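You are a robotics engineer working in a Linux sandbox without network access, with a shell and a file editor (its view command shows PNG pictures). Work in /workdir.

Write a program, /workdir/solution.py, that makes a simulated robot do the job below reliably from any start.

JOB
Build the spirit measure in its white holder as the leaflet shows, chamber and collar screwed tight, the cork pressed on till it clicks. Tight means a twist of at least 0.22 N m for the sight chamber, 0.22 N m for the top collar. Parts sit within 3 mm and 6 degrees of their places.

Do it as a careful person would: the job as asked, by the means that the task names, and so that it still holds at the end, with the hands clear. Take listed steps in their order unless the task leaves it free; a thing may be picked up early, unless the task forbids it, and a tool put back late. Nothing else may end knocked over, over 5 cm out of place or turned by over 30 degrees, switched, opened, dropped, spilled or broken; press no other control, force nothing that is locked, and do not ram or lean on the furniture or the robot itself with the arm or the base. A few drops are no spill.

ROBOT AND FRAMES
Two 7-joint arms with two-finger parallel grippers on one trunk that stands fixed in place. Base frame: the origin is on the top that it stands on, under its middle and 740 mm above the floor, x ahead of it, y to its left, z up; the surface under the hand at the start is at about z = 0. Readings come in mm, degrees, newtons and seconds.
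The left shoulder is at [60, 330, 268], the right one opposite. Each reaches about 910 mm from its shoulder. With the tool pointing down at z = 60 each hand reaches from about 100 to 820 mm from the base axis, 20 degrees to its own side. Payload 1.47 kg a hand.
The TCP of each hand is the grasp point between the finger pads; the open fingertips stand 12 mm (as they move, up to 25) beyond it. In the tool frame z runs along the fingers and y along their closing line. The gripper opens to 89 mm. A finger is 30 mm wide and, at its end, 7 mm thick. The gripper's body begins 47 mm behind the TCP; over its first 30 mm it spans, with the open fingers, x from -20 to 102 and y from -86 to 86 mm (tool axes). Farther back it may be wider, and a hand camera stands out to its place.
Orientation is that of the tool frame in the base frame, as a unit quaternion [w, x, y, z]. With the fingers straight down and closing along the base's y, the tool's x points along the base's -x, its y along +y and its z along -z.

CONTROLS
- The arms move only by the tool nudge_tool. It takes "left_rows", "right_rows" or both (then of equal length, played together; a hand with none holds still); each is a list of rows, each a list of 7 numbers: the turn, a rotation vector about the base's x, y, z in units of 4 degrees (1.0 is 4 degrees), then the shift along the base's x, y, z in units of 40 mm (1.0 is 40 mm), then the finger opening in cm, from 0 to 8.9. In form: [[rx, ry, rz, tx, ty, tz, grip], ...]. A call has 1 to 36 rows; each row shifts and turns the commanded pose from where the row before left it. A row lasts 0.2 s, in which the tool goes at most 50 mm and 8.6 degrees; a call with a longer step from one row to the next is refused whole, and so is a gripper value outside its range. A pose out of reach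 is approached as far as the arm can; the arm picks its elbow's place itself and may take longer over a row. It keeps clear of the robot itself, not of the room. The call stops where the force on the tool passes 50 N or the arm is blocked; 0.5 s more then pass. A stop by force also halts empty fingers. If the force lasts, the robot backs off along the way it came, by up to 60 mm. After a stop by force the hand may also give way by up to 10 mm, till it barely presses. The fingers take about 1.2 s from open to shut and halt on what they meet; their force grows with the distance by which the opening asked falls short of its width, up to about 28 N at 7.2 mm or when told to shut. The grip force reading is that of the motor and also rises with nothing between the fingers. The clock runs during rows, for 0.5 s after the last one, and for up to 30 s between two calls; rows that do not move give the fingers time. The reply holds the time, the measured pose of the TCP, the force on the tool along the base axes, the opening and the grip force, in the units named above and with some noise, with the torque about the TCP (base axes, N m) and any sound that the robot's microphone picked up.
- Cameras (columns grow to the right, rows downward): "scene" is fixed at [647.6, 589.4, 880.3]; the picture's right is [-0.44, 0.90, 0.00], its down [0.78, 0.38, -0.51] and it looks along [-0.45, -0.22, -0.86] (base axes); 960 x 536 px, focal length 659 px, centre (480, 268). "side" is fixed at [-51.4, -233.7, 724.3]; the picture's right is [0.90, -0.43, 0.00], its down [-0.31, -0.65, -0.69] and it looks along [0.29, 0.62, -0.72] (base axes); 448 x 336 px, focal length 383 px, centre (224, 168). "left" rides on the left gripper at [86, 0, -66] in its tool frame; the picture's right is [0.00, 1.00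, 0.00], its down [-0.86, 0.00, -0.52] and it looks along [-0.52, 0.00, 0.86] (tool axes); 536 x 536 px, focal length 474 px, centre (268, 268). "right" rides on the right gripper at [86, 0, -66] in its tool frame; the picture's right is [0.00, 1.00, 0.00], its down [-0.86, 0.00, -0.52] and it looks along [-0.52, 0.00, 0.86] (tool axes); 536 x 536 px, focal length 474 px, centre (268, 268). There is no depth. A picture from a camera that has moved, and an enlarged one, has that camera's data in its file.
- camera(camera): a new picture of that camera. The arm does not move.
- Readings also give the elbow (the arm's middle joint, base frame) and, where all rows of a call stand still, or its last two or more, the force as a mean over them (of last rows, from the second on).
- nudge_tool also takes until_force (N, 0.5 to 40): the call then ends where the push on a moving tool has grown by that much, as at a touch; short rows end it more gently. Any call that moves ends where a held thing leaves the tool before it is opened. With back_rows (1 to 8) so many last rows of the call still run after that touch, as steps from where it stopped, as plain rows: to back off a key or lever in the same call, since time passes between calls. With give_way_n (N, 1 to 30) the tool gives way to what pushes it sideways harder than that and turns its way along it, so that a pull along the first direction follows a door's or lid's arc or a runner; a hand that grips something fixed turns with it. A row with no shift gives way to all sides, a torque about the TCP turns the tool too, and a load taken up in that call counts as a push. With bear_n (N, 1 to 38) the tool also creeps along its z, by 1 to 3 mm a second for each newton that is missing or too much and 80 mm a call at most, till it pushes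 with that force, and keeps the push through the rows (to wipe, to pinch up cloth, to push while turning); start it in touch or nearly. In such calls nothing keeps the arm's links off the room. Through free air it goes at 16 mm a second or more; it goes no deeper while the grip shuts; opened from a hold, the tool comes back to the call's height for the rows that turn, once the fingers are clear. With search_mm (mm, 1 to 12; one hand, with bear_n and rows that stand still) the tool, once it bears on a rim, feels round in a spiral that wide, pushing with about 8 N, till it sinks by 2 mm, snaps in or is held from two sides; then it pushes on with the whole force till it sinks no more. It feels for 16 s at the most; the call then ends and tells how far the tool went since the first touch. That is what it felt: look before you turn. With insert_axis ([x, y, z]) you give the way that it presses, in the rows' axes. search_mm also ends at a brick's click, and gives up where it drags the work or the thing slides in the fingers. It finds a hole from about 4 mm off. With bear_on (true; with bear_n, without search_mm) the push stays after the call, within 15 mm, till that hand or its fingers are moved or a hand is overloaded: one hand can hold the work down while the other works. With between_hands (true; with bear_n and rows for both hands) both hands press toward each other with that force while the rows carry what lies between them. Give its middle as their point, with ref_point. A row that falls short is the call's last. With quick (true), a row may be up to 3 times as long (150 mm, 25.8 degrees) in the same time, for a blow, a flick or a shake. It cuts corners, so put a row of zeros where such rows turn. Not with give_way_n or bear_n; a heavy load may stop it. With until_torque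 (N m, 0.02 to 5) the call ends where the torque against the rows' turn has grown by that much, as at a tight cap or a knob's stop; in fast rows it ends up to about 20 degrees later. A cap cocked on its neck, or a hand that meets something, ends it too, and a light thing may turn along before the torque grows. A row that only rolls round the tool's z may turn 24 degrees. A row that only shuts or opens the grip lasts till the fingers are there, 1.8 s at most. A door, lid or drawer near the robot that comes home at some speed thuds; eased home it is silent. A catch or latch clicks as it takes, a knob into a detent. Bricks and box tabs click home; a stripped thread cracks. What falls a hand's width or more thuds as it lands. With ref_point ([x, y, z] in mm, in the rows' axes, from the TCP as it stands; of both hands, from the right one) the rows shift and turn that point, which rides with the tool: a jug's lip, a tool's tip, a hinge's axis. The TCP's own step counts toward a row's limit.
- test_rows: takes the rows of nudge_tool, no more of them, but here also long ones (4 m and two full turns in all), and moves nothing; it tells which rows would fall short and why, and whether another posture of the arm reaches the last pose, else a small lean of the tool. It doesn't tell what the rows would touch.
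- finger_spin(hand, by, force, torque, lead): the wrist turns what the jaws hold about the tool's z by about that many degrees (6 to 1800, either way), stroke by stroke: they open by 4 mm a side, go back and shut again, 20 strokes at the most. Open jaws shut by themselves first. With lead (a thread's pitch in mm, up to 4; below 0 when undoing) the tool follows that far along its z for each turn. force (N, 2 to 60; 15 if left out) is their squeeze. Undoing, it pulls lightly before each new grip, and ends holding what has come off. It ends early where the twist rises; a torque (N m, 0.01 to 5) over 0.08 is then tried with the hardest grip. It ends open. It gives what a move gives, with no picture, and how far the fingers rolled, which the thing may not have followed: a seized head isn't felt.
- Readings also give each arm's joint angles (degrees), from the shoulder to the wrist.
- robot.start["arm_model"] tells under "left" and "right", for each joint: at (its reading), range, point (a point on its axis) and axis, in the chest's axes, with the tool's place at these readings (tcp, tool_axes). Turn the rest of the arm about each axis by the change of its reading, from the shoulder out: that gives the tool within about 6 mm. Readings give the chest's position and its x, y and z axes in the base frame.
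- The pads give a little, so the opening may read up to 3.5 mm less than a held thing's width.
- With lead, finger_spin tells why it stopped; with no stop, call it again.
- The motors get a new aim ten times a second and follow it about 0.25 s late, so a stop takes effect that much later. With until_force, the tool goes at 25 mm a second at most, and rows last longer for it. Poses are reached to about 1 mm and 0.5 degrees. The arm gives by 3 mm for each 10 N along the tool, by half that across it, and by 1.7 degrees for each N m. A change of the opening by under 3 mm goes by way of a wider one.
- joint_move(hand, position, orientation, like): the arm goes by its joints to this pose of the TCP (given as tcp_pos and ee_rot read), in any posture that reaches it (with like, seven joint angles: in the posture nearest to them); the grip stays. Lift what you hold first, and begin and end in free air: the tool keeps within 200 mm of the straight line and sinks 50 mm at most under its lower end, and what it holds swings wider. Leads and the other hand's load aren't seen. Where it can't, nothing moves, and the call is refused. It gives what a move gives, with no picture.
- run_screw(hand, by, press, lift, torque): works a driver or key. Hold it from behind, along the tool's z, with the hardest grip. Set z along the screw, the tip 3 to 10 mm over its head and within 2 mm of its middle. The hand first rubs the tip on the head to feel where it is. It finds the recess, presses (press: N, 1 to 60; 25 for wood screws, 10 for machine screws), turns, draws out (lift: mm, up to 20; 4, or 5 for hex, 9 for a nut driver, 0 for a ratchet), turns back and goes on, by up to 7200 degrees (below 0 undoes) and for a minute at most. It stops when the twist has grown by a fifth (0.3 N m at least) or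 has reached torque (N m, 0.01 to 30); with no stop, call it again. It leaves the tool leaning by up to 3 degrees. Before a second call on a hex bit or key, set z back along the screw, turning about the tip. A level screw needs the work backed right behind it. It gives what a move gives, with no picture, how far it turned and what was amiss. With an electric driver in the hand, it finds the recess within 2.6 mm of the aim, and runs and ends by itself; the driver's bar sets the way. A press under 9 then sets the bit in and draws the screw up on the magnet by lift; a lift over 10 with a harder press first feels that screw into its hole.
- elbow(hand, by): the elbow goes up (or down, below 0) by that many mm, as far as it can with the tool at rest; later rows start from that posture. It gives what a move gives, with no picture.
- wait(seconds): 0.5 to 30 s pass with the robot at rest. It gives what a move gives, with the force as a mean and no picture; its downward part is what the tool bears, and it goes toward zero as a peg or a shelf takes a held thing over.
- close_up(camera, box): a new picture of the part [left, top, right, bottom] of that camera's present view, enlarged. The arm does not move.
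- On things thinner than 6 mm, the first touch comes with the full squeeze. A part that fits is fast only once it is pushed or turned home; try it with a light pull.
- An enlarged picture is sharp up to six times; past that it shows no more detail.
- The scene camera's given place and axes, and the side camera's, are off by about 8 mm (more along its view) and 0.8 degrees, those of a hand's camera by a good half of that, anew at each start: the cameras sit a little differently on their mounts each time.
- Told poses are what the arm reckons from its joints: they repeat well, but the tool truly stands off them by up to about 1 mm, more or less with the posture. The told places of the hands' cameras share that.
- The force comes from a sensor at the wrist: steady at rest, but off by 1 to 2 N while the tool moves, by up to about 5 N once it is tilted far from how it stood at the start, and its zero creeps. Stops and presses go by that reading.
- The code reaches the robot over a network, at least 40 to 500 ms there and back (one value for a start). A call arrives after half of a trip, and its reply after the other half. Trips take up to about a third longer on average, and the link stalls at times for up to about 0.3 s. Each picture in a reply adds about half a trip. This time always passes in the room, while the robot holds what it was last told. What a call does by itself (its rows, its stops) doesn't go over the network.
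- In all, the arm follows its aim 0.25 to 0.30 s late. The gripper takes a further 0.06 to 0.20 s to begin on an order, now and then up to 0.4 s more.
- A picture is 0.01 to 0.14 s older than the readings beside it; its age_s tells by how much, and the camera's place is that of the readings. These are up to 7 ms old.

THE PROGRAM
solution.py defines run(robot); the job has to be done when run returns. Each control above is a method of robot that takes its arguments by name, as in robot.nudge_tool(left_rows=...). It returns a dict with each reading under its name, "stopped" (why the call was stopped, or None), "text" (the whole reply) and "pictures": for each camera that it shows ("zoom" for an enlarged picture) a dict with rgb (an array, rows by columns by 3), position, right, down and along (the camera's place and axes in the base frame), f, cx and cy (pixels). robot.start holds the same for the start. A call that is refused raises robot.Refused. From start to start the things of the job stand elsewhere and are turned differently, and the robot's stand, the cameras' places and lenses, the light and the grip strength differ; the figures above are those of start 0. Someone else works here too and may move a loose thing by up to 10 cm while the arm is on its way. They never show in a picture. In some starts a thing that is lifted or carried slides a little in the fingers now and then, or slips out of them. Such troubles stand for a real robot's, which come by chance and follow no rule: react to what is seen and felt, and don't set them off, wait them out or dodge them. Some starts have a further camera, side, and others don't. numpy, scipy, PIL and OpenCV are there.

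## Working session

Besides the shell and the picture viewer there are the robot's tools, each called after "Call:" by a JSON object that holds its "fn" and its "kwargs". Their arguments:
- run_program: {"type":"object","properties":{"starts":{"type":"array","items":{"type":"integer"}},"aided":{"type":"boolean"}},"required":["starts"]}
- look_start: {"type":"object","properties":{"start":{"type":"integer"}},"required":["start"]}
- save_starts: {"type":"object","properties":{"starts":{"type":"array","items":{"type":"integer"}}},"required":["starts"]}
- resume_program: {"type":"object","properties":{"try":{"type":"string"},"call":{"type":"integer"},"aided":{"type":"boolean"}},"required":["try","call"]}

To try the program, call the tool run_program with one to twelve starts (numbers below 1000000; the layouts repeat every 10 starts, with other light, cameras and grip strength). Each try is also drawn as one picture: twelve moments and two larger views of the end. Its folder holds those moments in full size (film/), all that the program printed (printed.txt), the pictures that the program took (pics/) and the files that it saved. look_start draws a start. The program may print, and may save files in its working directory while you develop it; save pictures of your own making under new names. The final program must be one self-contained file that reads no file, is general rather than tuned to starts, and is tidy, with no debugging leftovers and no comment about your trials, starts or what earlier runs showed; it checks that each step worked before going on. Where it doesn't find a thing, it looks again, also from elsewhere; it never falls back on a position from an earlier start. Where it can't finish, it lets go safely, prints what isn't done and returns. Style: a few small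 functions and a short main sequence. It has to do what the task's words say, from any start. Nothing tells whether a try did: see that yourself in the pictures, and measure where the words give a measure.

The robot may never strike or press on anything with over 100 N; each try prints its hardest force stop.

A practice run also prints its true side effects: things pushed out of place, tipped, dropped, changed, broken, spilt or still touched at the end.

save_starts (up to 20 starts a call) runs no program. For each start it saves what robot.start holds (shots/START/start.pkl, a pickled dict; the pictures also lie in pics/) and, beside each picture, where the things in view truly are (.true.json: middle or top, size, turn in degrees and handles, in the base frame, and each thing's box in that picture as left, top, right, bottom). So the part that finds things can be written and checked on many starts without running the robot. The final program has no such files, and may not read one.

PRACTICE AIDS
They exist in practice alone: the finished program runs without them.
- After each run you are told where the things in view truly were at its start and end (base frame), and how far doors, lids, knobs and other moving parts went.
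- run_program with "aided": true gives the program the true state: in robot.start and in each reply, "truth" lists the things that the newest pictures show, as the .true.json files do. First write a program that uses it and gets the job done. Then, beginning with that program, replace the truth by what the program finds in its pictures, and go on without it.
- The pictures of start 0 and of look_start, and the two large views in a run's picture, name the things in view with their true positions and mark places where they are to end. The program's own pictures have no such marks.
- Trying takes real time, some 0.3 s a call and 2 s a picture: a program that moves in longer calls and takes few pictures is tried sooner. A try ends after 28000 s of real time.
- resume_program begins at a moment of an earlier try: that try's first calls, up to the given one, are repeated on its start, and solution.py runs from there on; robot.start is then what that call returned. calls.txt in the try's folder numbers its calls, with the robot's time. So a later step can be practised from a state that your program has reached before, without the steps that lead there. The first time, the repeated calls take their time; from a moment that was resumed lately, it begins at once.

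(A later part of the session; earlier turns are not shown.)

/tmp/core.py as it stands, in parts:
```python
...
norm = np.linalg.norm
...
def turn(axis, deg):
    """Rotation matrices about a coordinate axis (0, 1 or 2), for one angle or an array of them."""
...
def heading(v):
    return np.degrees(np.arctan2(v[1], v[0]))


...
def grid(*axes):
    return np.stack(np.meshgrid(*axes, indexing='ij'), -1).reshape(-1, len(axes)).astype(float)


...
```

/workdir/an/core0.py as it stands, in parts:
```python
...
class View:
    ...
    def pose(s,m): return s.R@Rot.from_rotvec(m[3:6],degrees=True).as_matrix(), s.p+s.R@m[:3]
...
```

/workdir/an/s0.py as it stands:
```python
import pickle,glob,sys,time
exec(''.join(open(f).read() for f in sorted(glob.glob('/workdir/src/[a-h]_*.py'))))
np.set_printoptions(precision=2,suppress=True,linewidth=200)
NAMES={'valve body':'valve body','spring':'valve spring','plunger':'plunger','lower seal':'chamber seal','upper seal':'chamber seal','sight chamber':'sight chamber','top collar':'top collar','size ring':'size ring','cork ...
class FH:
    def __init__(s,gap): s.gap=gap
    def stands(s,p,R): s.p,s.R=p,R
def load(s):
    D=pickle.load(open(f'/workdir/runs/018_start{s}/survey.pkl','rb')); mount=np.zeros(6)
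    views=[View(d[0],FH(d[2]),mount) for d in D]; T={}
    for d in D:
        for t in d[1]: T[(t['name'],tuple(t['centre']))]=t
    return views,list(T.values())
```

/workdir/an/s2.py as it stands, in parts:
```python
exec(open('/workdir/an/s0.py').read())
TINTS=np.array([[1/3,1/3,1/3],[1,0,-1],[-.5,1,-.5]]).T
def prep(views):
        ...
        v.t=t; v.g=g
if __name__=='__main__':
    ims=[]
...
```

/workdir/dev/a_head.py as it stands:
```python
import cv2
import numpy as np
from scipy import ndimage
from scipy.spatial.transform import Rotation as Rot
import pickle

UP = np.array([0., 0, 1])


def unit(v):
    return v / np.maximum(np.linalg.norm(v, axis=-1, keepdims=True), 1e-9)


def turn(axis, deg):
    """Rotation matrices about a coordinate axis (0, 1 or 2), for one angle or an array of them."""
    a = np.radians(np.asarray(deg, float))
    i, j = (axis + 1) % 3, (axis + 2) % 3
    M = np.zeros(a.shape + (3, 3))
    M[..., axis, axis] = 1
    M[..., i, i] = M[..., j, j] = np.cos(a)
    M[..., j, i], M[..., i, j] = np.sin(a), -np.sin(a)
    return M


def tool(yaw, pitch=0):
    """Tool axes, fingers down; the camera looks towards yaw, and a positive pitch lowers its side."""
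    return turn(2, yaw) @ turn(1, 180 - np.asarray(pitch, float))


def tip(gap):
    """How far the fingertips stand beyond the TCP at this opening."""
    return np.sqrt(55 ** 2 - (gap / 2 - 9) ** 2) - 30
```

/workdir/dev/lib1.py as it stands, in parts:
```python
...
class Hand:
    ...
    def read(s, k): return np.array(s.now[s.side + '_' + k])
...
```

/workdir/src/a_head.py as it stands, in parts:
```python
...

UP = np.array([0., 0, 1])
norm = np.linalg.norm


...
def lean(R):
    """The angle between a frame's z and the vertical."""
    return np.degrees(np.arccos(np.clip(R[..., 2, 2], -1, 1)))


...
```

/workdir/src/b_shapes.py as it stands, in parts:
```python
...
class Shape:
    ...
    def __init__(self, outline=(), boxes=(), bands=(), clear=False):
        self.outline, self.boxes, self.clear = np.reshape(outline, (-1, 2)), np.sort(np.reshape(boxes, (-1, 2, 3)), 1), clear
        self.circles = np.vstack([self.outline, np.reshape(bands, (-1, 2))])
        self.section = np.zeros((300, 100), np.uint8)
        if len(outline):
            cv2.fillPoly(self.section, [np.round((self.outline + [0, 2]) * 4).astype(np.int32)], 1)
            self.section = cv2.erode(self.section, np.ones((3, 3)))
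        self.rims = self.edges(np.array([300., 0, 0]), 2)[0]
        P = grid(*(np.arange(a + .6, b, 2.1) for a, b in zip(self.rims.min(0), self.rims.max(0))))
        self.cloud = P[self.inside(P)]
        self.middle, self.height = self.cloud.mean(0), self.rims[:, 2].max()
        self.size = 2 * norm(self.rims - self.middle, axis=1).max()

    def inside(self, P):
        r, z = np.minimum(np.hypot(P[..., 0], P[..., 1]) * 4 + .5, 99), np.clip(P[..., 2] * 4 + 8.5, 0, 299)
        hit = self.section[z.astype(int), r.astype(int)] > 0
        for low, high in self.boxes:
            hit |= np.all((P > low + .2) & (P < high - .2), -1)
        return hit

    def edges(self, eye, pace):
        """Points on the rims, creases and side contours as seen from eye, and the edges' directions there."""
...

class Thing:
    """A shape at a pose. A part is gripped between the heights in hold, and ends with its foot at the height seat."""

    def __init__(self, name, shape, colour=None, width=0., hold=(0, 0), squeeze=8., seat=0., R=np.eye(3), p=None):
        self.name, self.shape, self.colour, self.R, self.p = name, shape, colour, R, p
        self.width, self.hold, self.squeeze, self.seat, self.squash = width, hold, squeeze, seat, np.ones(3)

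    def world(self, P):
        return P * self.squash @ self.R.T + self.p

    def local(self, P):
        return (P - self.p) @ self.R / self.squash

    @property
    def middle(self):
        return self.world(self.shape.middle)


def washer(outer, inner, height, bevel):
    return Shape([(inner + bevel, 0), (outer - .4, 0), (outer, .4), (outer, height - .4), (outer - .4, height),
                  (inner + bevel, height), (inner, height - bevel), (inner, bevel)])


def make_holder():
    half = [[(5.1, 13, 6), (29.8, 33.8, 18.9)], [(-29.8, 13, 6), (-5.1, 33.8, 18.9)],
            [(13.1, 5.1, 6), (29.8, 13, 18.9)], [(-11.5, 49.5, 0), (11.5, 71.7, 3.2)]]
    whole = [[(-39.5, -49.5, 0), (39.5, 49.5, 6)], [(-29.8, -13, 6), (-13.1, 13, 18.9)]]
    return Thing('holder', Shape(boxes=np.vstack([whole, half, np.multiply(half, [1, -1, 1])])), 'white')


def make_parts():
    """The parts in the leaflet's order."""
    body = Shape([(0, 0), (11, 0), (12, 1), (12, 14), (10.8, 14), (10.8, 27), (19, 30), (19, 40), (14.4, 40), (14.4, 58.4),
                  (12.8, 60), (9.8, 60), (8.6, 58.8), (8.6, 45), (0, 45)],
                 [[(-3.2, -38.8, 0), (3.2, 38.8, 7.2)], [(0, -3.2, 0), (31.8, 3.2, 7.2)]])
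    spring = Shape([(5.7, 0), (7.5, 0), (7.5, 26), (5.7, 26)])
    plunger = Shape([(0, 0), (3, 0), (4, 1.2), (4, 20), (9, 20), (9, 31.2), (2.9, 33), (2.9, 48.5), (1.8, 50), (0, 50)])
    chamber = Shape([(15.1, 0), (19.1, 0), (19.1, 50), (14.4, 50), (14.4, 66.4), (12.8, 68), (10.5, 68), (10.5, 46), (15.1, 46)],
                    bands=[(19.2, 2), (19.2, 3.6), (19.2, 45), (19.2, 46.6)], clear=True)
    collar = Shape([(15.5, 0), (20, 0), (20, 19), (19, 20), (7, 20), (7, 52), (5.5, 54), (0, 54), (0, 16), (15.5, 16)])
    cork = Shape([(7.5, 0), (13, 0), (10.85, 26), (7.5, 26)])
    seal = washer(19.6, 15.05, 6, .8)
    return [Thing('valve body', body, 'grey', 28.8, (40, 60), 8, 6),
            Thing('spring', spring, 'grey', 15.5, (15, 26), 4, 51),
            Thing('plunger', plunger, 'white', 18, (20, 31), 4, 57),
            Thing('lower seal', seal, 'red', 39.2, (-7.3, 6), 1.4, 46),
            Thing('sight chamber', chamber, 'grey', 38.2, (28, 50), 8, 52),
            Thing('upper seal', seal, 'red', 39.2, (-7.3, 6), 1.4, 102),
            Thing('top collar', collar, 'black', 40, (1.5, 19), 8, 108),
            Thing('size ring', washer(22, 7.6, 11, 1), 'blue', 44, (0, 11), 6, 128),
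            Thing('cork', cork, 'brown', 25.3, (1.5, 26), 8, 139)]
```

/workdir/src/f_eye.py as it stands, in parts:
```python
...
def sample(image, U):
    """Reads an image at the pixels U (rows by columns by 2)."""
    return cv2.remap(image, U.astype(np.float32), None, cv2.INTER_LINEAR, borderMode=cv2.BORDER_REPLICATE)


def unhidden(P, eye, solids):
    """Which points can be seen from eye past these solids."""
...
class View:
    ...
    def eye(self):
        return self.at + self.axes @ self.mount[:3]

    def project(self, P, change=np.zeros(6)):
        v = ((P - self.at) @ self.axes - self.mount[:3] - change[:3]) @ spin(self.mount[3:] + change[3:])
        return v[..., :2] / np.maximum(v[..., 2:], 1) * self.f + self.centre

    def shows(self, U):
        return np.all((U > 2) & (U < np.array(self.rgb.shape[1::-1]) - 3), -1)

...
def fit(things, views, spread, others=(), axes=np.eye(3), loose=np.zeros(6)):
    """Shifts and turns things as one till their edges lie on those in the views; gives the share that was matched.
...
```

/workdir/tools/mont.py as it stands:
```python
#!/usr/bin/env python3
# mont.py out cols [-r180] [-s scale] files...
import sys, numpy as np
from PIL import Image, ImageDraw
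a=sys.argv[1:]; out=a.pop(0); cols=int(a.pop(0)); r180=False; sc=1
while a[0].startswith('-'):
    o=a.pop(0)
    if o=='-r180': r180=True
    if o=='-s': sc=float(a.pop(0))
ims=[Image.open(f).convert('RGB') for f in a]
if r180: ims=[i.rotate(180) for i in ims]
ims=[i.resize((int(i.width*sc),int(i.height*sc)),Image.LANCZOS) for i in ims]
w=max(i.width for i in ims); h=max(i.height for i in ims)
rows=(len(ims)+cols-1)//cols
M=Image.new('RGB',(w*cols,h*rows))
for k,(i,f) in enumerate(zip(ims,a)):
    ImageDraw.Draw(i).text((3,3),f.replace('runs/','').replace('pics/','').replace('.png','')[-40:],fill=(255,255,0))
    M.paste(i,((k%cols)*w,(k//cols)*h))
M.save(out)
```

View /tmp/m1.png

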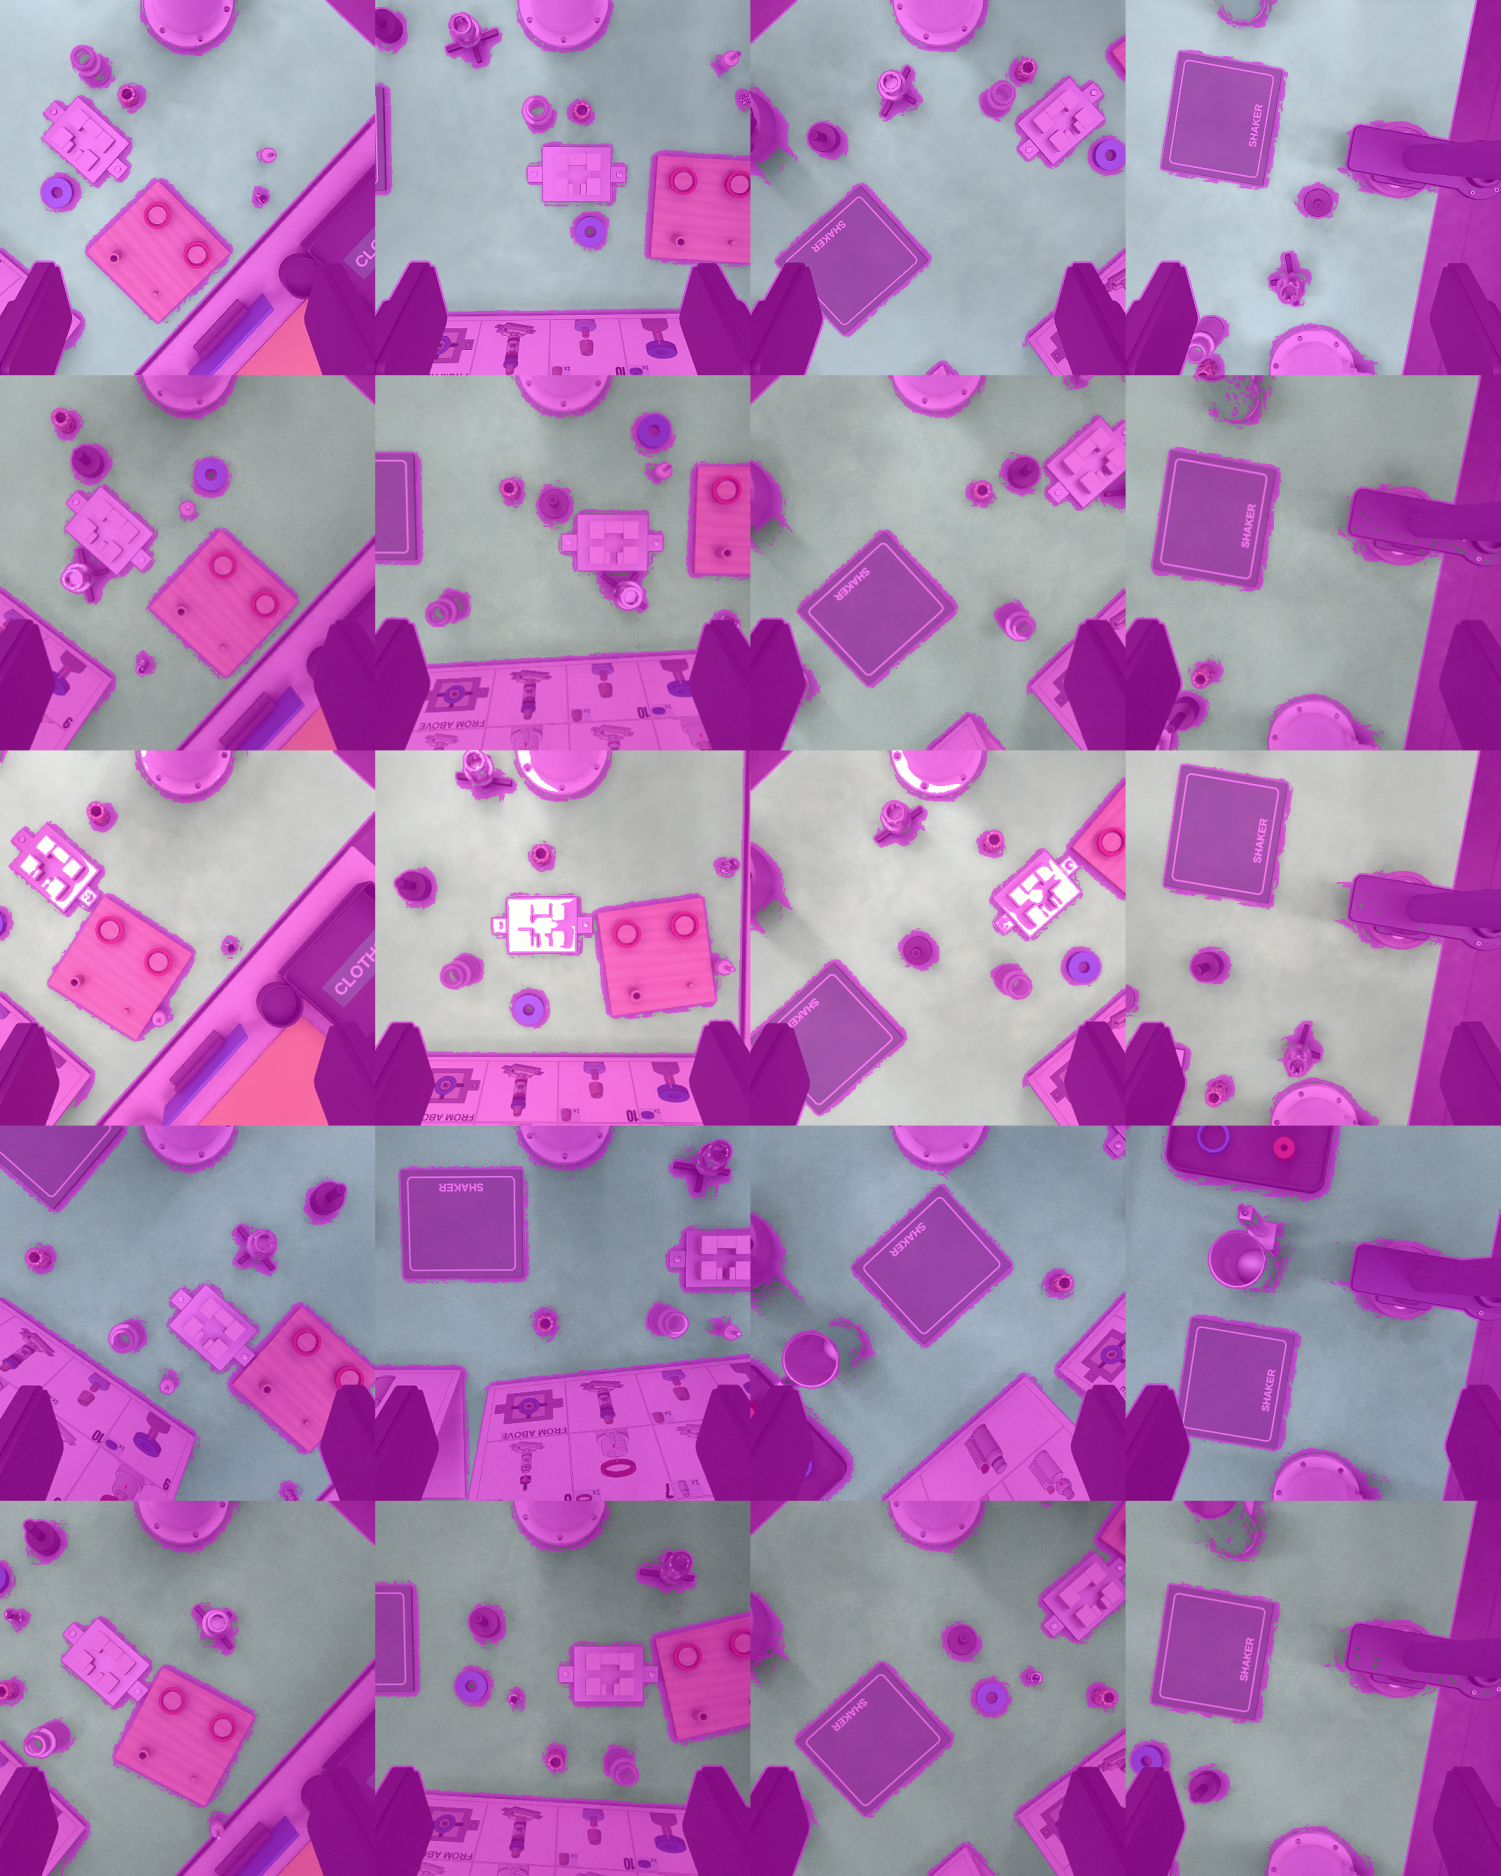

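```bash
cd /workdir; cat > an/s3.py <<'EOF'
exec(open('/workdir/an/s2.py').read().split("if __name__")[0])
def ridges(v):
    gx,gy=v.slopes; out=[]
    for a in np.radians(np.arange(12)*15):
        nx,ny=np.float32(np.cos(a)),np.float32(np.sin(a))
        e=np.maximum(((gx*nx+gy*ny)**2-2*(gy*nx-gx*ny)**2).sum(2),0)
        e=e/(e+.03**2)*np.sqrt(e/(cv2.dilate(e,np.ones((5,5)))+1e-9))
        out.append(cv2.GaussianBlur(e,(0,0),.9))
    out=np.array(out); v.ridges=out-cv2.GaussianBlur(out.mean(0),(0,0),4)
    v.open=np.ones(v.rgb.shape[:2],np.uint8)
    for f in v.fingers: cv2.fillConvexPoly(v.open,cv2.convexHull(v.project(f.world(f.shape.rims)).astype(np.int32)),0)
    v.open=cv2.erode(v.open,np.ones((15,15)),borderValue=0)
def pix(v,P):
    U=np.clip(np.round(v.project(P)),0,535).astype(int); return U[...,1],U[...,0]
CORNER=np.array([-200.,-300]); 
def chart(views):
    G=grid(np.arange(460),np.arange(660),[0])*2+[*CORNER,0]; bare=np.zeros(len(G),bool); low=bare.copy()
    for v in views:
        lab,n=ndimage.label(v.bare); big=(np.bincount(lab.ravel())>2500)[lab]&v.bare
        i=pix(v,G); bare|=big[i]&(v.open[i]>0)
        t=v.t[i]; low|=(v.open[i]>0)&((t[:,2]>.3)|((t[:,1]>.4)&(t[:,0]>-.4)))
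    return G,bare.reshape(460,660),low.reshape(460,660)
def model(shape,R,n=70):
    t=Thing('',shape,R=R,p=np.zeros(3)); eye=t.middle+[1,0,480]
    P,T=shape.edges(t.local(eye),1); P,T=P@R.T,T@R.T
    k=(np.abs(T[:,2])<.7); P,T=P[k],T[k]; k=np.random.default_rng(0).permutation(len(P))[:500]; P,T=P[k],T[k]
    k=np.flatnonzero(unhidden(P,eye,[t]))[:n]
    off=np.r_[t.middle[:2],(shape.rims@R.T)[:,2].min()]
    C=shape.cloud[np.random.default_rng(0).permutation(len(shape.cloud))[:24]]@R.T
    return P[k]-off,T[k],C-off,-off
def score(views,S,P,T):
    tot=np.zeros(len(S)); n=np.zeros(len(S))
    for v in views:
        k=v.open[pix(v,S+P.mean(0))]>0
        if not k.any(): continue
        d=T@v.axes; o=np.round((np.degrees(np.arctan2(d[:,1],d[:,0]))+90)/15).astype(int)%12
        i=pix(v,S[k][:,None]+P); w=v.open[i]
        tot[k]+=(v.ridges[(o,*i)]*w).mean(1); n[k]+=w.mean(1)
    return tot/(n+.4)
def colour(views,S,C):
    tot=np.zeros((len(S),3)); n=np.zeros(len(S))
    for v in views:
        k=v.open[pix(v,S+C.mean(0))]>0
        i=pix(v,S[k][:,None]+C); tot[k]+=v.tint[i].mean(1); n[k]+=1
    return tot/np.maximum(n,1e-3)[:,None]
def ready(s):
    views,T=load(s); prep(views); [ridges(v) for v in views]; return views,T
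if __name__=='__main__':
  out={}; ims=[]
  for s in range(10):
    t0=time.time(); views,T=ready(s); G,bare,low=chart(views); t1=time.time()
    inl=ndimage.distance_transform_edt(~bare)*2
    holder=make_holder(); P,TT,C,off=model(holder.shape,np.eye(3),150)
    S=G[((inl>25)&(inl<60)&~low).ravel()][::1]; col=colour(views,S,C); S=S[col[:,0]>-.1]
    best=[]
    for yaw in range(0,360,4):
        Q=turn(2,yaw); sc=score(views,S,P@Q.T,TT@Q.T); i=sc.argmax(); best.append((sc[i],yaw,*(S[i]+Q@off)))
    best=np.array(sorted(best)[::-1]); b=best[0]; far=best[norm(best[:,2:4]-b[2:4],axis=1)>30]; rot=best[np.abs((best[:,1]-b[1]+180)%360-180)>20]
    holder.p,holder.R=b[2:],turn(2,b[1])
    m=fit([holder],views,[3,3,0,0,0,3],loose=[3,3,3,.4,.4,.4]); m=fit([holder],views,[1,1,0,0,0,1],loose=[1,1,1,.2,.2,.2])
    print(s,len(S),'t %.1f %.1f'%(t1-t0,time.time()-t1),b,'far',far[:1,0],'rot',rot[0,:2],'fit %.2f'%m,holder.p,heading(holder.R[:,0]).round(1),views[0].mount,colour(views,holder.p[None],C@holder.R.T))
    out[s]=(holder.p,holder.R,views[0].mount)
    G,bare,low=chart(views); ims.append((bare*200+low*~bare*100).astype(np.uint8)[::-1,::-1])
  pickle.dump(out,open('/workdir/an/holders.pkl','wb'))
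  cv2.imwrite('/tmp/m1.png',cv2.resize(np.vstack([np.hstack(ims[:4]),np.hstack(ims[4:8]),np.hstack(ims[8:]+ims[:2])]),None,fx=.6,fy=.6,interpolation=cv2.INTER_AREA))
EOF
python3 an/s3.py
```

```text
0 17905 t 0.8 7.5 [  0.12   0.   308.6  348.47   0.  ] far [0.11] rot [  0.11 180.  ] fit 0.66 [305.54 349.03  -0.  ] -0.3 [  0.09  -1.29 -13.78   0.26  -0.14   0.07] [[ 0.12  0.14 -0.  ]]
1 21329 t 0.9 8.5 [  0.21   0.   300.6  452.47   0.  ] far [0.12] rot [  0.17 180.  ] fit 0.75 [305.67 452.92   0.  ] 0.5 [-1.34  4.25  0.92 -0.19 -0.2  -0.29] [[ 0.17  0.16 -0.  ]]
2 19976 t 0.7 7.7 [  0.19   0.   302.6  398.47   0.  ] far [0.11] rot [  0.18 180.  ] fit 0.73 [306.5  399.05   0.  ] -0.1 [-0.72  5.44  0.96 -0.01  0.07 -0.  ] [[ 0.16  0.14 -0.  ]]
3 18441 t 0.7 11.3 [  0.28   0.   306.6  200.47   0.  ] far [0.11] rot [  0.26 180.  ] fit 0.63 [307.14 200.01   0.  ] 0.3 [-0.81 -0.96  3.15 -0.01  0.26  0.09] [[0.17 0.16 0.  ]]
4 17788 t 0.8 5.2 [  0.11 180.   545.4  421.53   0.  ] far [0.1] rot [  0.1 268. ] fit 0.25 [542.56 421.68  -0.  ] 178.9 [ 0.99 -1.64 -3.52  0.2   0.    0.18] [[0.04 0.16 0.  ]]
5 29525 t 0.8 11.2 [  0.29   0.   252.6  552.47   0.  ] far [0.1] rot [  0.28 180.  ] fit 0.78 [255.21 552.19  -0.  ] 0.4 [ 1.92  1.88 -0.5   0.   -0.35 -0.05] [[ 0.17  0.17 -0.  ]]
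6 19068 t 0.7 6.7 [  0.11   0.   308.6  406.47   0.  ] far [0.1] rot [  0.11 180.  ] fit 0.72 [304.61 401.9   -0.  ] 0.2 [-3.57  0.48 -8.34  0.54 -0.05 -0.16] [[0.15 0.17 0.  ]]
7 18482 t 0.7 6.5 [  0.14   0.   310.6  398.47   0.  ] far [0.1] rot [  0.13 180.  ] fit 0.74 [308.14 399.48  -0.  ] -0.4 [-0.43  0.72 -9.64  0.42  0.03  0.31] [[0.14 0.13 0.01]]
8 20513 t 0.8 7.1 [  0.21   0.   306.6  452.47   0.  ] far [0.1] rot [  0.19 180.  ] fit 0.78 [305.26 451.1   -0.  ] 0.0 [-1.19  1.34 -4.4   0.44  0.44 -0.14] [[ 0.11  0.15 -0.  ]]
9 18844 t 0.7 6.8 [  0.18 180.   309.4  397.53   0.  ] far [0.1] rot [0.16 0.  ] fit 0.73 [306.28 400.42  -0.  ] 179.8 [ 0.86 -0.26 -5.39  0.24  0.36  0.13] [[0.16 0.15 0.  ]]
```

View /tmp/m1.png

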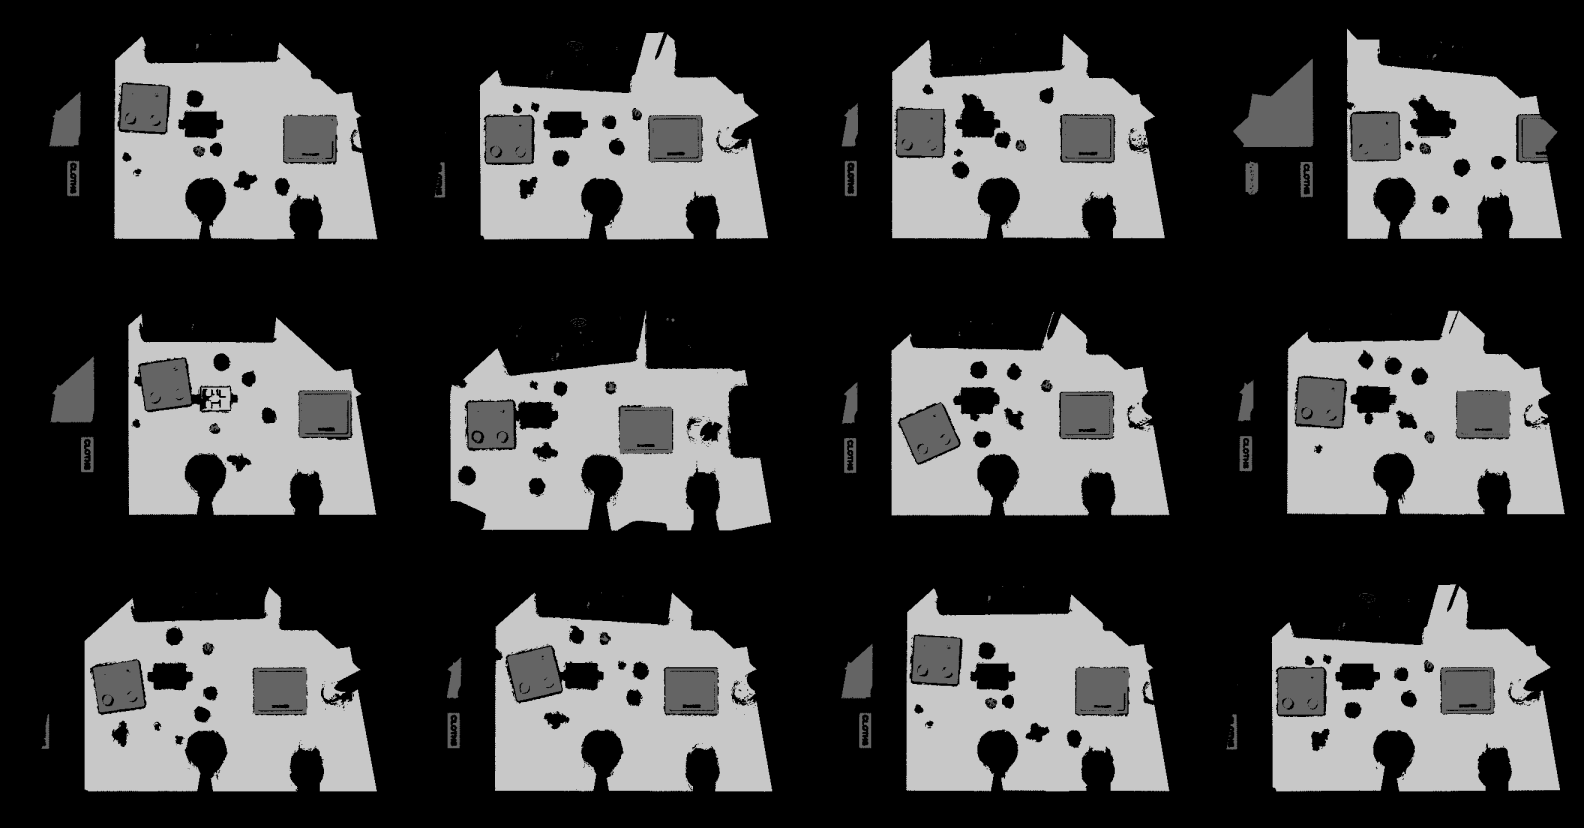

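```bash
cd /workdir; cat > an/s4.py <<'EOF'
exec(open('/workdir/an/s3.py').read().split("if __name__=='__main__'")[0])
H=pickle.load(open('/workdir/an/holders.pkl','rb')); parts=make_parts(); st={}
for s in range(10):
    views,T=ready(s); views[0].mount[:]=H[s][2]*(s!=4)
    for part in parts:
        if part.name=='upper seal': continue
        for t in T:
            if t['name']==NAMES[part.name]:
                R=turn(2,t['yaw']+(90 if 'body' in part.name else 0)) if not t['tilt'] else turn(1,90)
                P,TT,C,off=model(part.shape,R)
                S=grid(np.arange(-8,9,1),np.arange(-8,9,1),[0])+[*t['centre'][:2],t['foot_top_z'][0]]
                sc=score(views,S,P,TT); i=sc.argmax()
                st.setdefault(part.name,[]).append([*colour(views,S[i][None],C)[0],sc[i],*(S[i]-t['centre'])[:2]])
for k,v in st.items():
    v=np.array(v); print(k,'mean',v.mean(0)[:3],'sd',v.std(0)[:3],'min',v.min(0),'max',v.max(0))
EOF
python3 an/s4.py
```

```text
valve body mean [-0.19  0.09 -0.02] sd [0.14 0.02 0.  ] min [-0.42  0.06 -0.02  0.06 -8.   -5.  ] max [ 0.14  0.11 -0.01  0.24  7.    5.  ]
spring mean [-0.42  0.08 -0.02] sd [0.13 0.02 0.  ] min [-0.64  0.05 -0.02  0.02 -4.   -4.  ] max [-0.2   0.11 -0.01  0.18  6.    6.  ]
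plunger mean [-0.03  0.16  0.  ] sd [0.04 0.03 0.  ] min [-0.09  0.13 -0.    0.18 -1.   -1.  ] max [0.02 0.24 0.02 0.36 6.   4.  ]
lower seal mean [-0.54  1.   -0.29] sd [0.08 0.07 0.05] min [-0.63  0.78 -0.35  0.28 -1.   -1.  ] max [-0.33  1.08 -0.14  0.39  7.    7.  ]
sight chamber mean [-0.18  0.07  0.01] sd [0.03 0.01 0.  ] min [-0.22  0.05  0.01  0.17  0.   -3.  ] max [-0.11  0.08  0.01  0.25  8.    2.  ]
top collar mean [-0.82  0.09 -0.01] sd [0.09 0.01 0.  ] min [-1.01  0.08 -0.02  0.16 -3.   -3.  ] max [-0.7   0.12 -0.01  0.33  8.    2.  ]
size ring mean [-0.26 -0.64  0.04] sd [0.11 0.08 0.01] min [-0.51 -0.84  0.02  0.27 -2.   -3.  ] max [-0.13 -0.54  0.07  0.51  6.    2.  ]
cork mean [-0.43  0.42  0.01] sd [0.11 0.06 0.  ] min [-0.62  0.26  0.01  0.12  0.   -5.  ] max [-0.22  0.48  0.02  0.26  5.    2.  ]
```

Call:
{"fn": "save_starts", "kwargs": {"starts": [20,21,22,23,24,25,26,27,28,29,30,31,32,33,34,35,36,37,38,39]}}

```text
shots/20: start.pkl, pics/000_scene.true.json, pics/000_right.true.json, pics/000_left.true.json, pics/000_side.true.json
shots/21: start.pkl, pics/000_scene.true.json, pics/000_right.true.json, pics/000_left.true.json, pics/000_side.true.json
shots/22: start.pkl, pics/000_scene.true.json, pics/000_right.true.json, pics/000_left.true.json, pics/000_side.true.json
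shots/23: start.pkl, pics/000_scene.true.json, pics/000_right.true.json, pics/000_left.true.json, pics/000_side.true.json
shots/24: start.pkl, pics/000_scene.true.json, pics/000_right.true.json, pics/000_left.true.json, pics/000_side.true.json
shots/25: start.pkl, pics/000_scene.true.json, pics/000_right.true.json, pics/000_left.true.json, pics/000_side.true.json
shots/26: start.pkl, pics/000_scene.true.json, pics/000_right.true.json, pics/000_left.true.json, pics/000_side.true.json
shots/27: start.pkl, pics/000_scene.true.json, pics/000_right.true.json, pics/000_left.true.json, pics/000_side.true.json
shots/28: start.pkl, pics/000_scene.true.json, pics/000_right.true.json, pics/000_left.true.json, pics/000_side.true.json
shots/29: start.pkl, pics/000_scene.true.json, pics/000_right.true.json, pics/000_left.true.json, pics/000_side.true.json
shots/30: start.pkl, pics/000_scene.true.json, pics/000_right.true.json, pics/000_left.true.json, pics/000_side.true.json
shots/31: start.pkl, pics/000_scene.true.json, pics/000_right.true.json, pics/000_left.true.json, pics/000_side.true.json
shots/32: start.pkl, pics/000_scene.true.json, pics/000_right.true.json, pics/000_left.true.json, pics/000_side.true.json
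shots/33: start.pkl, pics/000_scene.true.json, pics/000_right.true.json, pics/000_left.true.json, pics/000_side.true.json
shots/34: start.pkl, pics/000_scene.true.json, pics/000_right.true.json, pics/000_left.true.json, pics/000_side.true.json
shots/35: start.pkl, pics/000_scene.true.json, pics/000_right.true.json, pics/000_left.true.json, pics/000_side.true.json
shots/36: start.pkl, pics/000_scene.true.json, pics/000_right.true.json, pics/000_left.true.json, pics/000_side.true.json
shots/37: start.pkl, pics/000_scene.true.json, pics/000_right.true.json, pics/000_left.true.json, pics/000_side.true.json
shots/38: start.pkl, pics/000_scene.true.json, pics/000_right.true.json, pics/000_left.true.json, pics/000_side.true.json
shots/39: start.pkl, pics/000_scene.true.json, pics/000_right.true.json, pics/000_left.true.json, pics/000_side.true.json
```

```bash
cd /workdir; f=""; for s in $(seq 10 39); do if [ $((s%10)) = 3 ] ; then f="$f shots/$s/pics/000_right.png"; else f="$f shots/$s/pics/000_left.png"; fi; done; python3 tools/mont.py /tmp/m1.png 10 -s 0.35 $f; python3 -c "
import json
for s in range(0,40): print(s,round(json.load(open(f'shots/{s}/pics/000_left.json'))['f']),end='; ')
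"
```

```text
0 474; 1 474; 2 474; 3 474; 4 474; 5 474; 6 474; 7 474; 8 474; 9 474; 10 474; 11 474; 12 474; 13 474; 14 474; 15 474; 16 474; 17 474; 18 474; 19 474; 20 474; 21 474; 22 474; 23 474; 24 474; 25 474; 26 474; 27 474; 28 474; 29 474; 30 474; 31 474; 32 474; 33 474; 34 474; 35 474; 36 474; 37 474; 38 474; 39 474; 
```

View /tmp/m1.png

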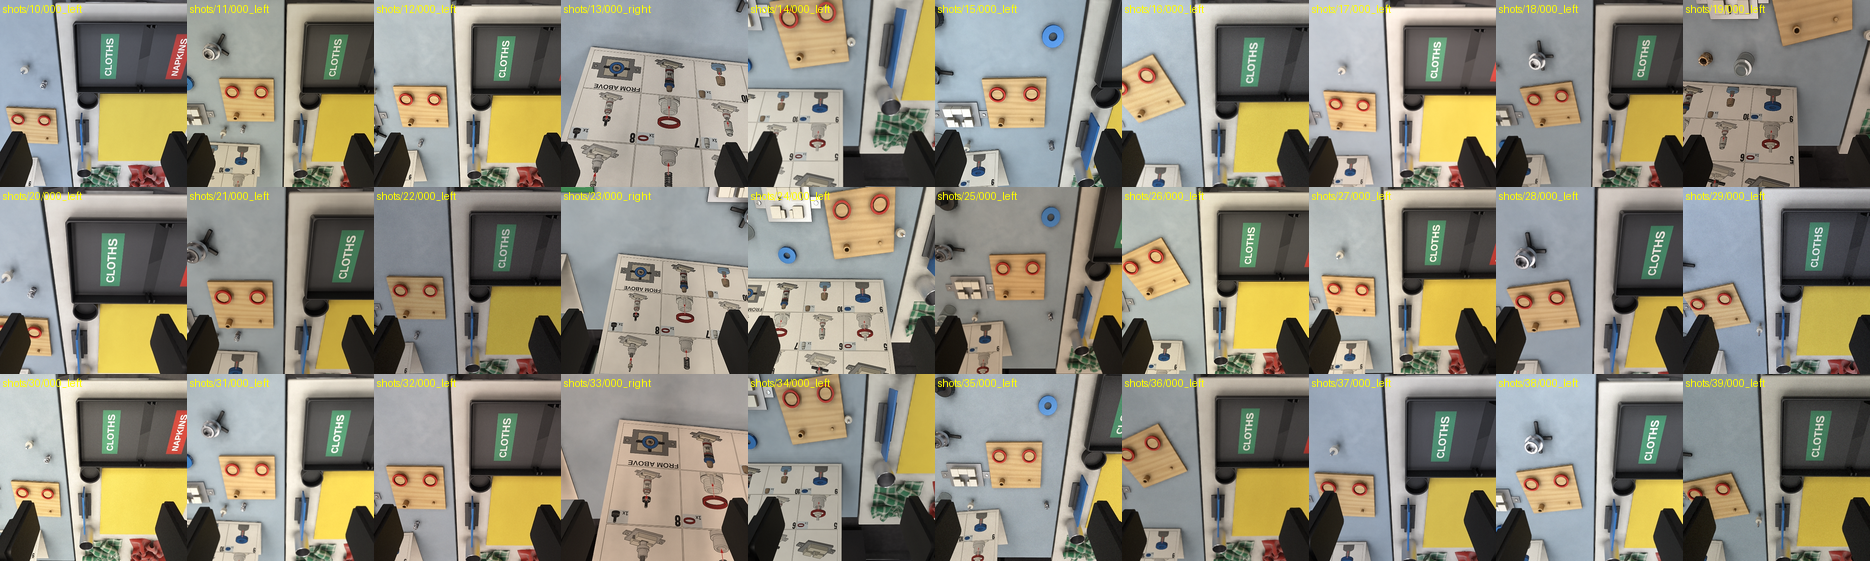

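```bash
cd /workdir; python3 - <<'EOF'
import re
s=open('src/b_shapes.py').read()
old=s[s.index('class Thing:'):s.index('    def world')]
new='''class Thing:
    """A shape at a pose. Its tint is its colour against the table's, and tilts are the ways in which it can lie.

    A part is gripped between the heights in hold, and ends with its foot at the height seat.
    """

    def __init__(self, name, shape, tint=None, tilts=(0,), width=0., hold=(0, 0), squeeze=8., seat=0., R=np.eye(3), p=None):
        self.name, self.shape, self.tint, self.tilts, self.R, self.p = name, shape, tint, tilts, R, p
        self.width, self.hold, self.squeeze, self.seat, self.squash = width, hold, squeeze, seat, np.ones(3)

'''
s=s.replace(old,new)
s=s.replace("""        return self.world(self.shape.middle)
""","""        return self.world(self.shape.middle)

    @property
    def floor(self):
        return self.world(self.shape.rims)[:, 2].min()
""")
s=s.replace("[1, -1, 1])])), 'white')","[1, -1, 1])])), (.15, .14, 0))")
old=s[s.index("    return [Thing('valve body'"):]
new='''    red = (-.54, 1, -.29)
    return [Thing('valve body', body, (-.2, .09, -.02), (0, 80, 100), 28.8, (40, 60), 8, 6),
            Thing('spring', spring, (-.42, .08, -.02), (0, 90), 15.5, (15, 26), 4, 52),
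            Thing('plunger', plunger, (-.03, .16, 0), (0, 75, 90, 104), 18, (20, 31), 4, 58),
            Thing('lower seal', seal, red, (0,), 39.2, (-7.3, 6), 1.4, 46),
            Thing('sight chamber', chamber, (-.18, .07, .01), (0, 90, 180), 38.2, (28, 50), 8, 52),
            Thing('upper seal', seal, red, (0,), 39.2, (-7.3, 6), 1.4, 102),
            Thing('top collar', collar, (-.82, .09, -.01), (0, 90, 112), 40, (1.5, 19), 8, 108),
            Thing('size ring', washer(22, 7.6, 11, 1), (-.26, -.64, .04), (0,), 44, (0, 11), 6, 128),
            Thing('cork', cork, (-.43, .42, .01), (0, 95, 180), 25.3, (1.5, 26), 8, 139.4)]


'''
s=s.replace(old,new)
s=s.replace("        self.cloud = P[self.inside(P)]\n","        self.cloud = np.random.default_rng(0).permutation(P[self.inside(P)])\n")
open('src/b_shapes.py','w').write(s)
EOF
cat > src/d_room.py <<'EOF'
CELLS = grid(np.arange(-200, 760, 2), np.arange(-400, 1000, 2), [0]).reshape(480, 700, 3)


def cell(P):
    """Where the places P lie in a chart of the table."""
    return tuple(np.clip(np.round((P[..., k] - CELLS[0, 0, k]) / 2), 0, CELLS.shape[k] - 1).astype(int) for k in (0, 1))


def distance_to(chart):
    return 2 * ndimage.distance_transform_edt(~chart) if chart.any() else np.full(chart.shape, 999.)


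def footprint(thing, margin):
    chart = np.zeros(CELLS.shape[:2], bool)
    chart[cell(thing.world(thing.shape.cloud))] = True
    return distance_to(chart) <= margin


class Room:
    """What the arms must keep clear of: the known things, the robot's mast, and whatever is not seen to be flat.

    The unknown is taken to rise like a steep hill from its edge, up to the leaflet's height.
    """

    def __init__(self, things):
        self.things, self.bare = things, np.zeros(CELLS.shape[:2], bool)
        self.chart(self.bare)

    def known(self, but=None):
        return [thing for thing in self.things if thing is not but and thing.p is not None]

    def chart(self, flat):
        for thing in self.known():
            flat = flat | footprint(thing, 10 + 3 * np.clip(thing.floor, 0, 8))
        self.inland = distance_to(flat) - distance_to(~flat)

    def gap(self, P, but=None):
        """About how far the points P are from anything but the table and one thing."""
        z = P[..., 2]
        gap = np.maximum((z - 1.4 * self.inland[cell(P)]) / 1.72, z - 275)
        gap = np.minimum(gap, np.maximum(norm(P[..., :2], axis=-1) - np.where(z < 130, 85, 35), z - 900))
        clouds = [thing.world(thing.shape.cloud) for thing in self.known(but)]
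        if clouds:
            tree = cKDTree(np.vstack(clouds), balanced_tree=False)
            gap = np.minimum(gap, tree.query(P, eps=.1, distance_upper_bound=110)[0] - 1.5)
        return gap


EOF
cat > src/g_find.py <<'EOF'
# ---------------------------------------------------------------- finding things on the table

TINTS = np.array([[1 / 3, 1 / 3, 1 / 3], [1, 0, -1], [-.5, 1, -.5]], np.float32).T  # lightness, redness, greenness


class Overview:
    """A wide view from above, sorted into bare table, other colours and edges by direction."""

    def __init__(self, view, table):
        self.view, self.tint = view, view.shades @ TINTS - table
        smooth, (gx, gy) = cv2.GaussianBlur(self.tint, (0, 0), 1.2), view.slopes
        alike = (norm(smooth[..., 1:], axis=2) < .04) & ((gx ** 2 + gy ** 2).mean(2) < .016 ** 2)
        self.tint[..., 0] -= np.median(smooth[alike, 0]) if alike.sum() > 20000 else 0
        patches = ndimage.label(alike & (np.abs(self.tint[..., 0] + .12) < .48))[0]
        self.bare = (np.bincount(patches.ravel()) > 6000)[patches] & (patches > 0)
        self.open = np.ones(alike.shape, np.uint8)
        for finger in view.fingers:
            cv2.fillConvexPoly(self.open, cv2.convexHull(view.project(finger.world(finger.shape.rims)).astype(np.int32)), 0)
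        self.open = cv2.erode(self.open, np.ones((15, 15)), borderValue=0) > 0
        ridges = []
        for nx, ny, _ in turn(2, np.arange(0, 180, 15))[..., 1].astype(np.float32):
            e = np.maximum(((gx * nx + gy * ny) ** 2 - 2 * (gy * nx - gx * ny) ** 2).sum(2), 0) + 1e-9
            ridges.append(cv2.GaussianBlur(e / (e + .03 ** 2) * np.sqrt(e / cv2.dilate(e, np.ones((5, 5)))), (0, 0), 1))
        self.ridges = ridges - cv2.GaussianBlur(np.mean(ridges, 0), (0, 0), 4)

    def pixels(self, P):
        U = np.clip(np.round(self.view.project(P)), 0, len(self.open) - 1).astype(int)
        return U[..., 1], U[..., 0]


class Survey:
    """Charts of the table made from several overviews, and a search for things in them."""

    def __init__(self, views, base):
        near = CELLS[np.abs(norm(CELLS - base * [1, 1, 0] - [20, 0, 0], axis=2) - 110) < 20]
        shades = [sample(view.shades, U[None, view.shows(U)])[0] for view in views for U in [view.project(near)] if view.shows(U).any()]
        self.views = [Overview(view, np.median(np.vstack(shades) @ TINTS, 0)) for view in views]
        self.chart()

    def chart(self):
        self.bare, self.mat, self.wood = np.zeros((3, *CELLS.shape[:2]), bool)
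        for view in self.views:
            at = view.pixels(CELLS)
            light, red, green = np.moveaxis(view.tint[at], 2, 0)
            self.bare |= view.open[at] & view.bare[at]
            self.mat |= view.open[at] & (green > .25) & (red < .2)
            self.wood |= view.open[at] & (red > .4) & (light > -.35)
        self.mat = ndimage.binary_closing(self.mat, iterations=5)

    def mean(self, spots, P, read):
        """For each spot, what read gives at the points P around it, averaged over the views that show it."""
        total, count = 0, np.zeros((len(spots), 1))
        for view in self.views:
            seen = view.open[view.pixels(spots + P.mean(0))]
            values = read(view, view.pixels(spots[seen, None] + P)).mean(1)
            total = total + np.zeros((len(spots), values.shape[1]))
            total[seen] += values
            count[seen] += 1
        return total, count

    def off_colour(self, thing, spots, P):
        total, count = self.mean(spots, P, lambda view, at: view.tint[at])
        allowed = np.array([.2, .05, .03]) + [0, .15, .08] * np.abs(thing.tint[1])
        return norm((total / np.maximum(count, .01) - thing.tint) / allowed, axis=1)

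    def edginess(self, spots, P, T):
        def read(view, at):
            way = np.round(heading((T @ view.view.axes).T) / 15).astype(int) % 12
            return (view.ridges[(way, *at)] * view.open[at])[..., None]
        total, count = self.mean(spots, P, read)
        return (total / (count + .4))[:, 0]

    def search(self, thing, others):
        """The places where a thing seems to be, best first, each as a list of its likeliest poses there."""
        shape, level, spots = thing.shape, self.bare | self.mat | self.wood, ~self.bare
        for other in others:
            level |= footprint(other, 6)
            spots &= ~footprint(other, 4) | (other.width == 0 and other is not thing)
        spots = CELLS[spots & (distance_to(level) < shape.size / 2)]
        around = level[cell(spots[:, None] + (shape.size / 2 + 8) * turn(2, np.arange(0, 360, 15))[..., 0])].mean(1)
        spots, around = spots[around > .35], around[around > .35]
        keep = self.off_colour(thing, spots, shape.cloud[:24]) < 4.5
        spots, around, found = spots[keep], around[keep], []
        for tilt, R, P, T, cloud, foot in attitudes(thing):
            fits = np.flatnonzero(self.bare[cell(spots[:, None] + cloud)].mean(1) < .25)
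            score = self.edginess(spots[fits], P, T) + .2 * around[fits] - .03 * (tilt > 0)
            score -= .01 * self.off_colour(thing, spots[fits], cloud) ** 2
            for _ in range(4 * (len(fits) > 0)):
                spot = spots[fits[score.argmax()]]
                found.append((score.max(), spot, spot + foot, R))
                score[norm(spots[fits] - spot, axis=1) < 20] = -9
        return gather(sorted(found, key=lambda entry: -entry[0]), shape)


def attitudes(thing):
    """For each way that a thing can rest: its edges, their directions, its bulk and its foot, about the spot under its middle."""
    shape, round_ = thing.shape, not len(thing.shape.boxes)
    for tilt in thing.tilts:
        for roll, height in product(range(0, 360, 360 if round_ or not tilt else 45), (0, STUB) if thing.hold[0] < 0 else (0,)):
            model = Thing('', shape, R=turn(1, tilt) @ turn(2, roll), p=np.zeros(3))
            model.p = UP * (height - model.floor) - model.middle * [1, 1, 0]
            eye = np.array([1., 0, 480])
            P, T = shape.edges(model.local(eye), 1)
            P, T = model.world(P), T @ model.R.T
            keep = np.random.default_rng(0).permutation(np.flatnonzero(np.abs(T[:, 2]) < .7))[:600]
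            keep = keep[unhidden(P[keep], eye, [model])][:int(shape.size) + 30]
            for Q in turn(2, np.linspace(0, 360, 1 if round_ and not tilt % 180 else int(.6 * shape.size) + 6, endpoint=False)):
                yield tilt, Q @ model.R, P[keep] @ Q.T, T[keep] @ Q.T, model.world(shape.cloud[:24]) @ Q.T, Q @ model.p


def gather(found, shape):
    """Groups scored poses by place, and keeps at each place a few that differ."""
    places = []
    for score, spot, p, R in found:
        poses = next((poses for at, _, poses in places if norm(at - spot) < 20), None)
        axes = slice(0 if len(shape.boxes) else 2, 3)
        if poses is None:
            places.append((spot, score, [(p, R)]))
        elif len(poses) < 4 and all(np.abs(R - other)[:, axes].max() > .5 for _, other in poses):
            poses.append((p, R))
    return places


EOF
python3 - <<'EOF'
s=open('/workdir/src/a_head.py').read()
s=s.replace("UP = np.array([0., 0, 1])\n","UP = np.array([0., 0, 1])\nSTUB = 18  # how high the seals lie on the drying board's stubs\n")
open('/workdir/src/a_head.py','w').write(s)
EOF
cat > an/s5.py <<'EOF'
exec(open('/workdir/an/s0.py').read())
for s in map(int,sys.argv[1:]):
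    t0=time.time(); views,T=load(s); S=Survey(views,np.array([60,330,268.])); holder=make_holder(); parts=make_parts()
    pl=S.search(holder,[]); print(s,'holder',[(p[0][:2],round(p[1],2)) for p in pl[:2]],[round(heading(R[:,0])) for _,R in pl[0][2]],'t %.1f'%(time.time()-t0))
    res=[]
    for holder.p,holder.R in pl[0][2]:
        views[0].mount[:]=0
        m=fit([holder],views,[3,3,0,0,0,3],loose=[3,3,5,.4,.4,.4]); m=fit([holder],views,[1,1,0,0,0,1],loose=[1,1,2,.2,.2,.2]); res.append((m,holder.p,holder.R,views[0].mount.copy()))
    m,holder.p,holder.R,views[0].mount[:]=max(res,key=lambda r:r[0]); print('   ',[round(r[0],2) for r in res],holder.p,round(heading(holder.R[:,0])),views[0].mount)
    S.chart(); done=[holder]
    for k in (3,5,7,6,8,0,2,4,1):
        t0=time.time(); part=parts[k]; pl=S.search(part,done)
        tr=[t for t in T if t['name']==NAMES[part.name]]
        d=[min(norm(np.subtract(t['centre'][:2],p[0][:2])) for t in tr) for p in pl]
        part.p,part.R=pl[0][2][0]; done.append(part)
        print('   %-14s %s d=%.0f lean %.0f z %.0f'%(part.name,'ok ' if d[0]<12 else 'BAD',d[0],lean(part.R),part.floor),[(round(p[1],2),*p[0][:2].astype(int).tolist()) for p in pl[:3]],'t %.1f'%(time.time()-t0))
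EOF
(python3 an/s5.py 0 1 2 3 4 > /tmp/o1 2>&1 & python3 an/s5.py 5 6 7 8 9 > /tmp/o2 2>&1; wait); cat /tmp/o1 /tmp/o2 | sed 's/np.float64//g'
```

```text
Traceback (most recent call last):
  File "/workdir/an/s5.py", line 4, in <module>
    pl=S.search(holder,[]); print(s,'holder',[(p[0][:2],round(p[1],2)) for p in pl[:2]],[round(heading(R[:,0])) for _,R in pl[0][2]],'t %.1f'%(time.time()-t0))
  File "<string>", line 632, in search
  File "<string>", line 613, in off_colour
TypeError: can't multiply sequence by non-int of type 'numpy.float64'
Traceback (most recent call last):
  File "/workdir/an/s5.py", line 4, in <module>
    pl=S.search(holder,[]); print(s,'holder',[(p[0][:2],round(p[1],2)) for p in pl[:2]],[round(heading(R[:,0])) for _,R in pl[0][2]],'t %.1f'%(time.time()-t0))
  File "<string>", line 632, in search
  File "<string>", line 613, in off_colour
TypeError: can't multiply sequence by non-int of type 'numpy.float64'
```

```bash
cd /workdir; sed -i 's/allowed = np.array(\[.2, .05, .03\]) + \[0, .15, .08\] \* np.abs(thing.tint\[1\])/allowed = [.2, .05, .03] + np.array([0, .15, .08]) * abs(thing.tint[1])/' src/g_find.py; export OMP_NUM_THREADS=1 OPENBLAS_NUM_THREADS=1; (python3 an/s5.py 0 1 2 3 4 > /tmp/o1 2>&1 & python3 an/s5.py 5 6 7 8 9 > /tmp/o2 2>&1; wait); cat /tmp/o1 /tmp/o2 | sed 's/np.float64//g; s/array//g'
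```

```text
Still running in the background as job /tmp/bash_jobs.1000/80c2c46829cc (pid 3659).
```

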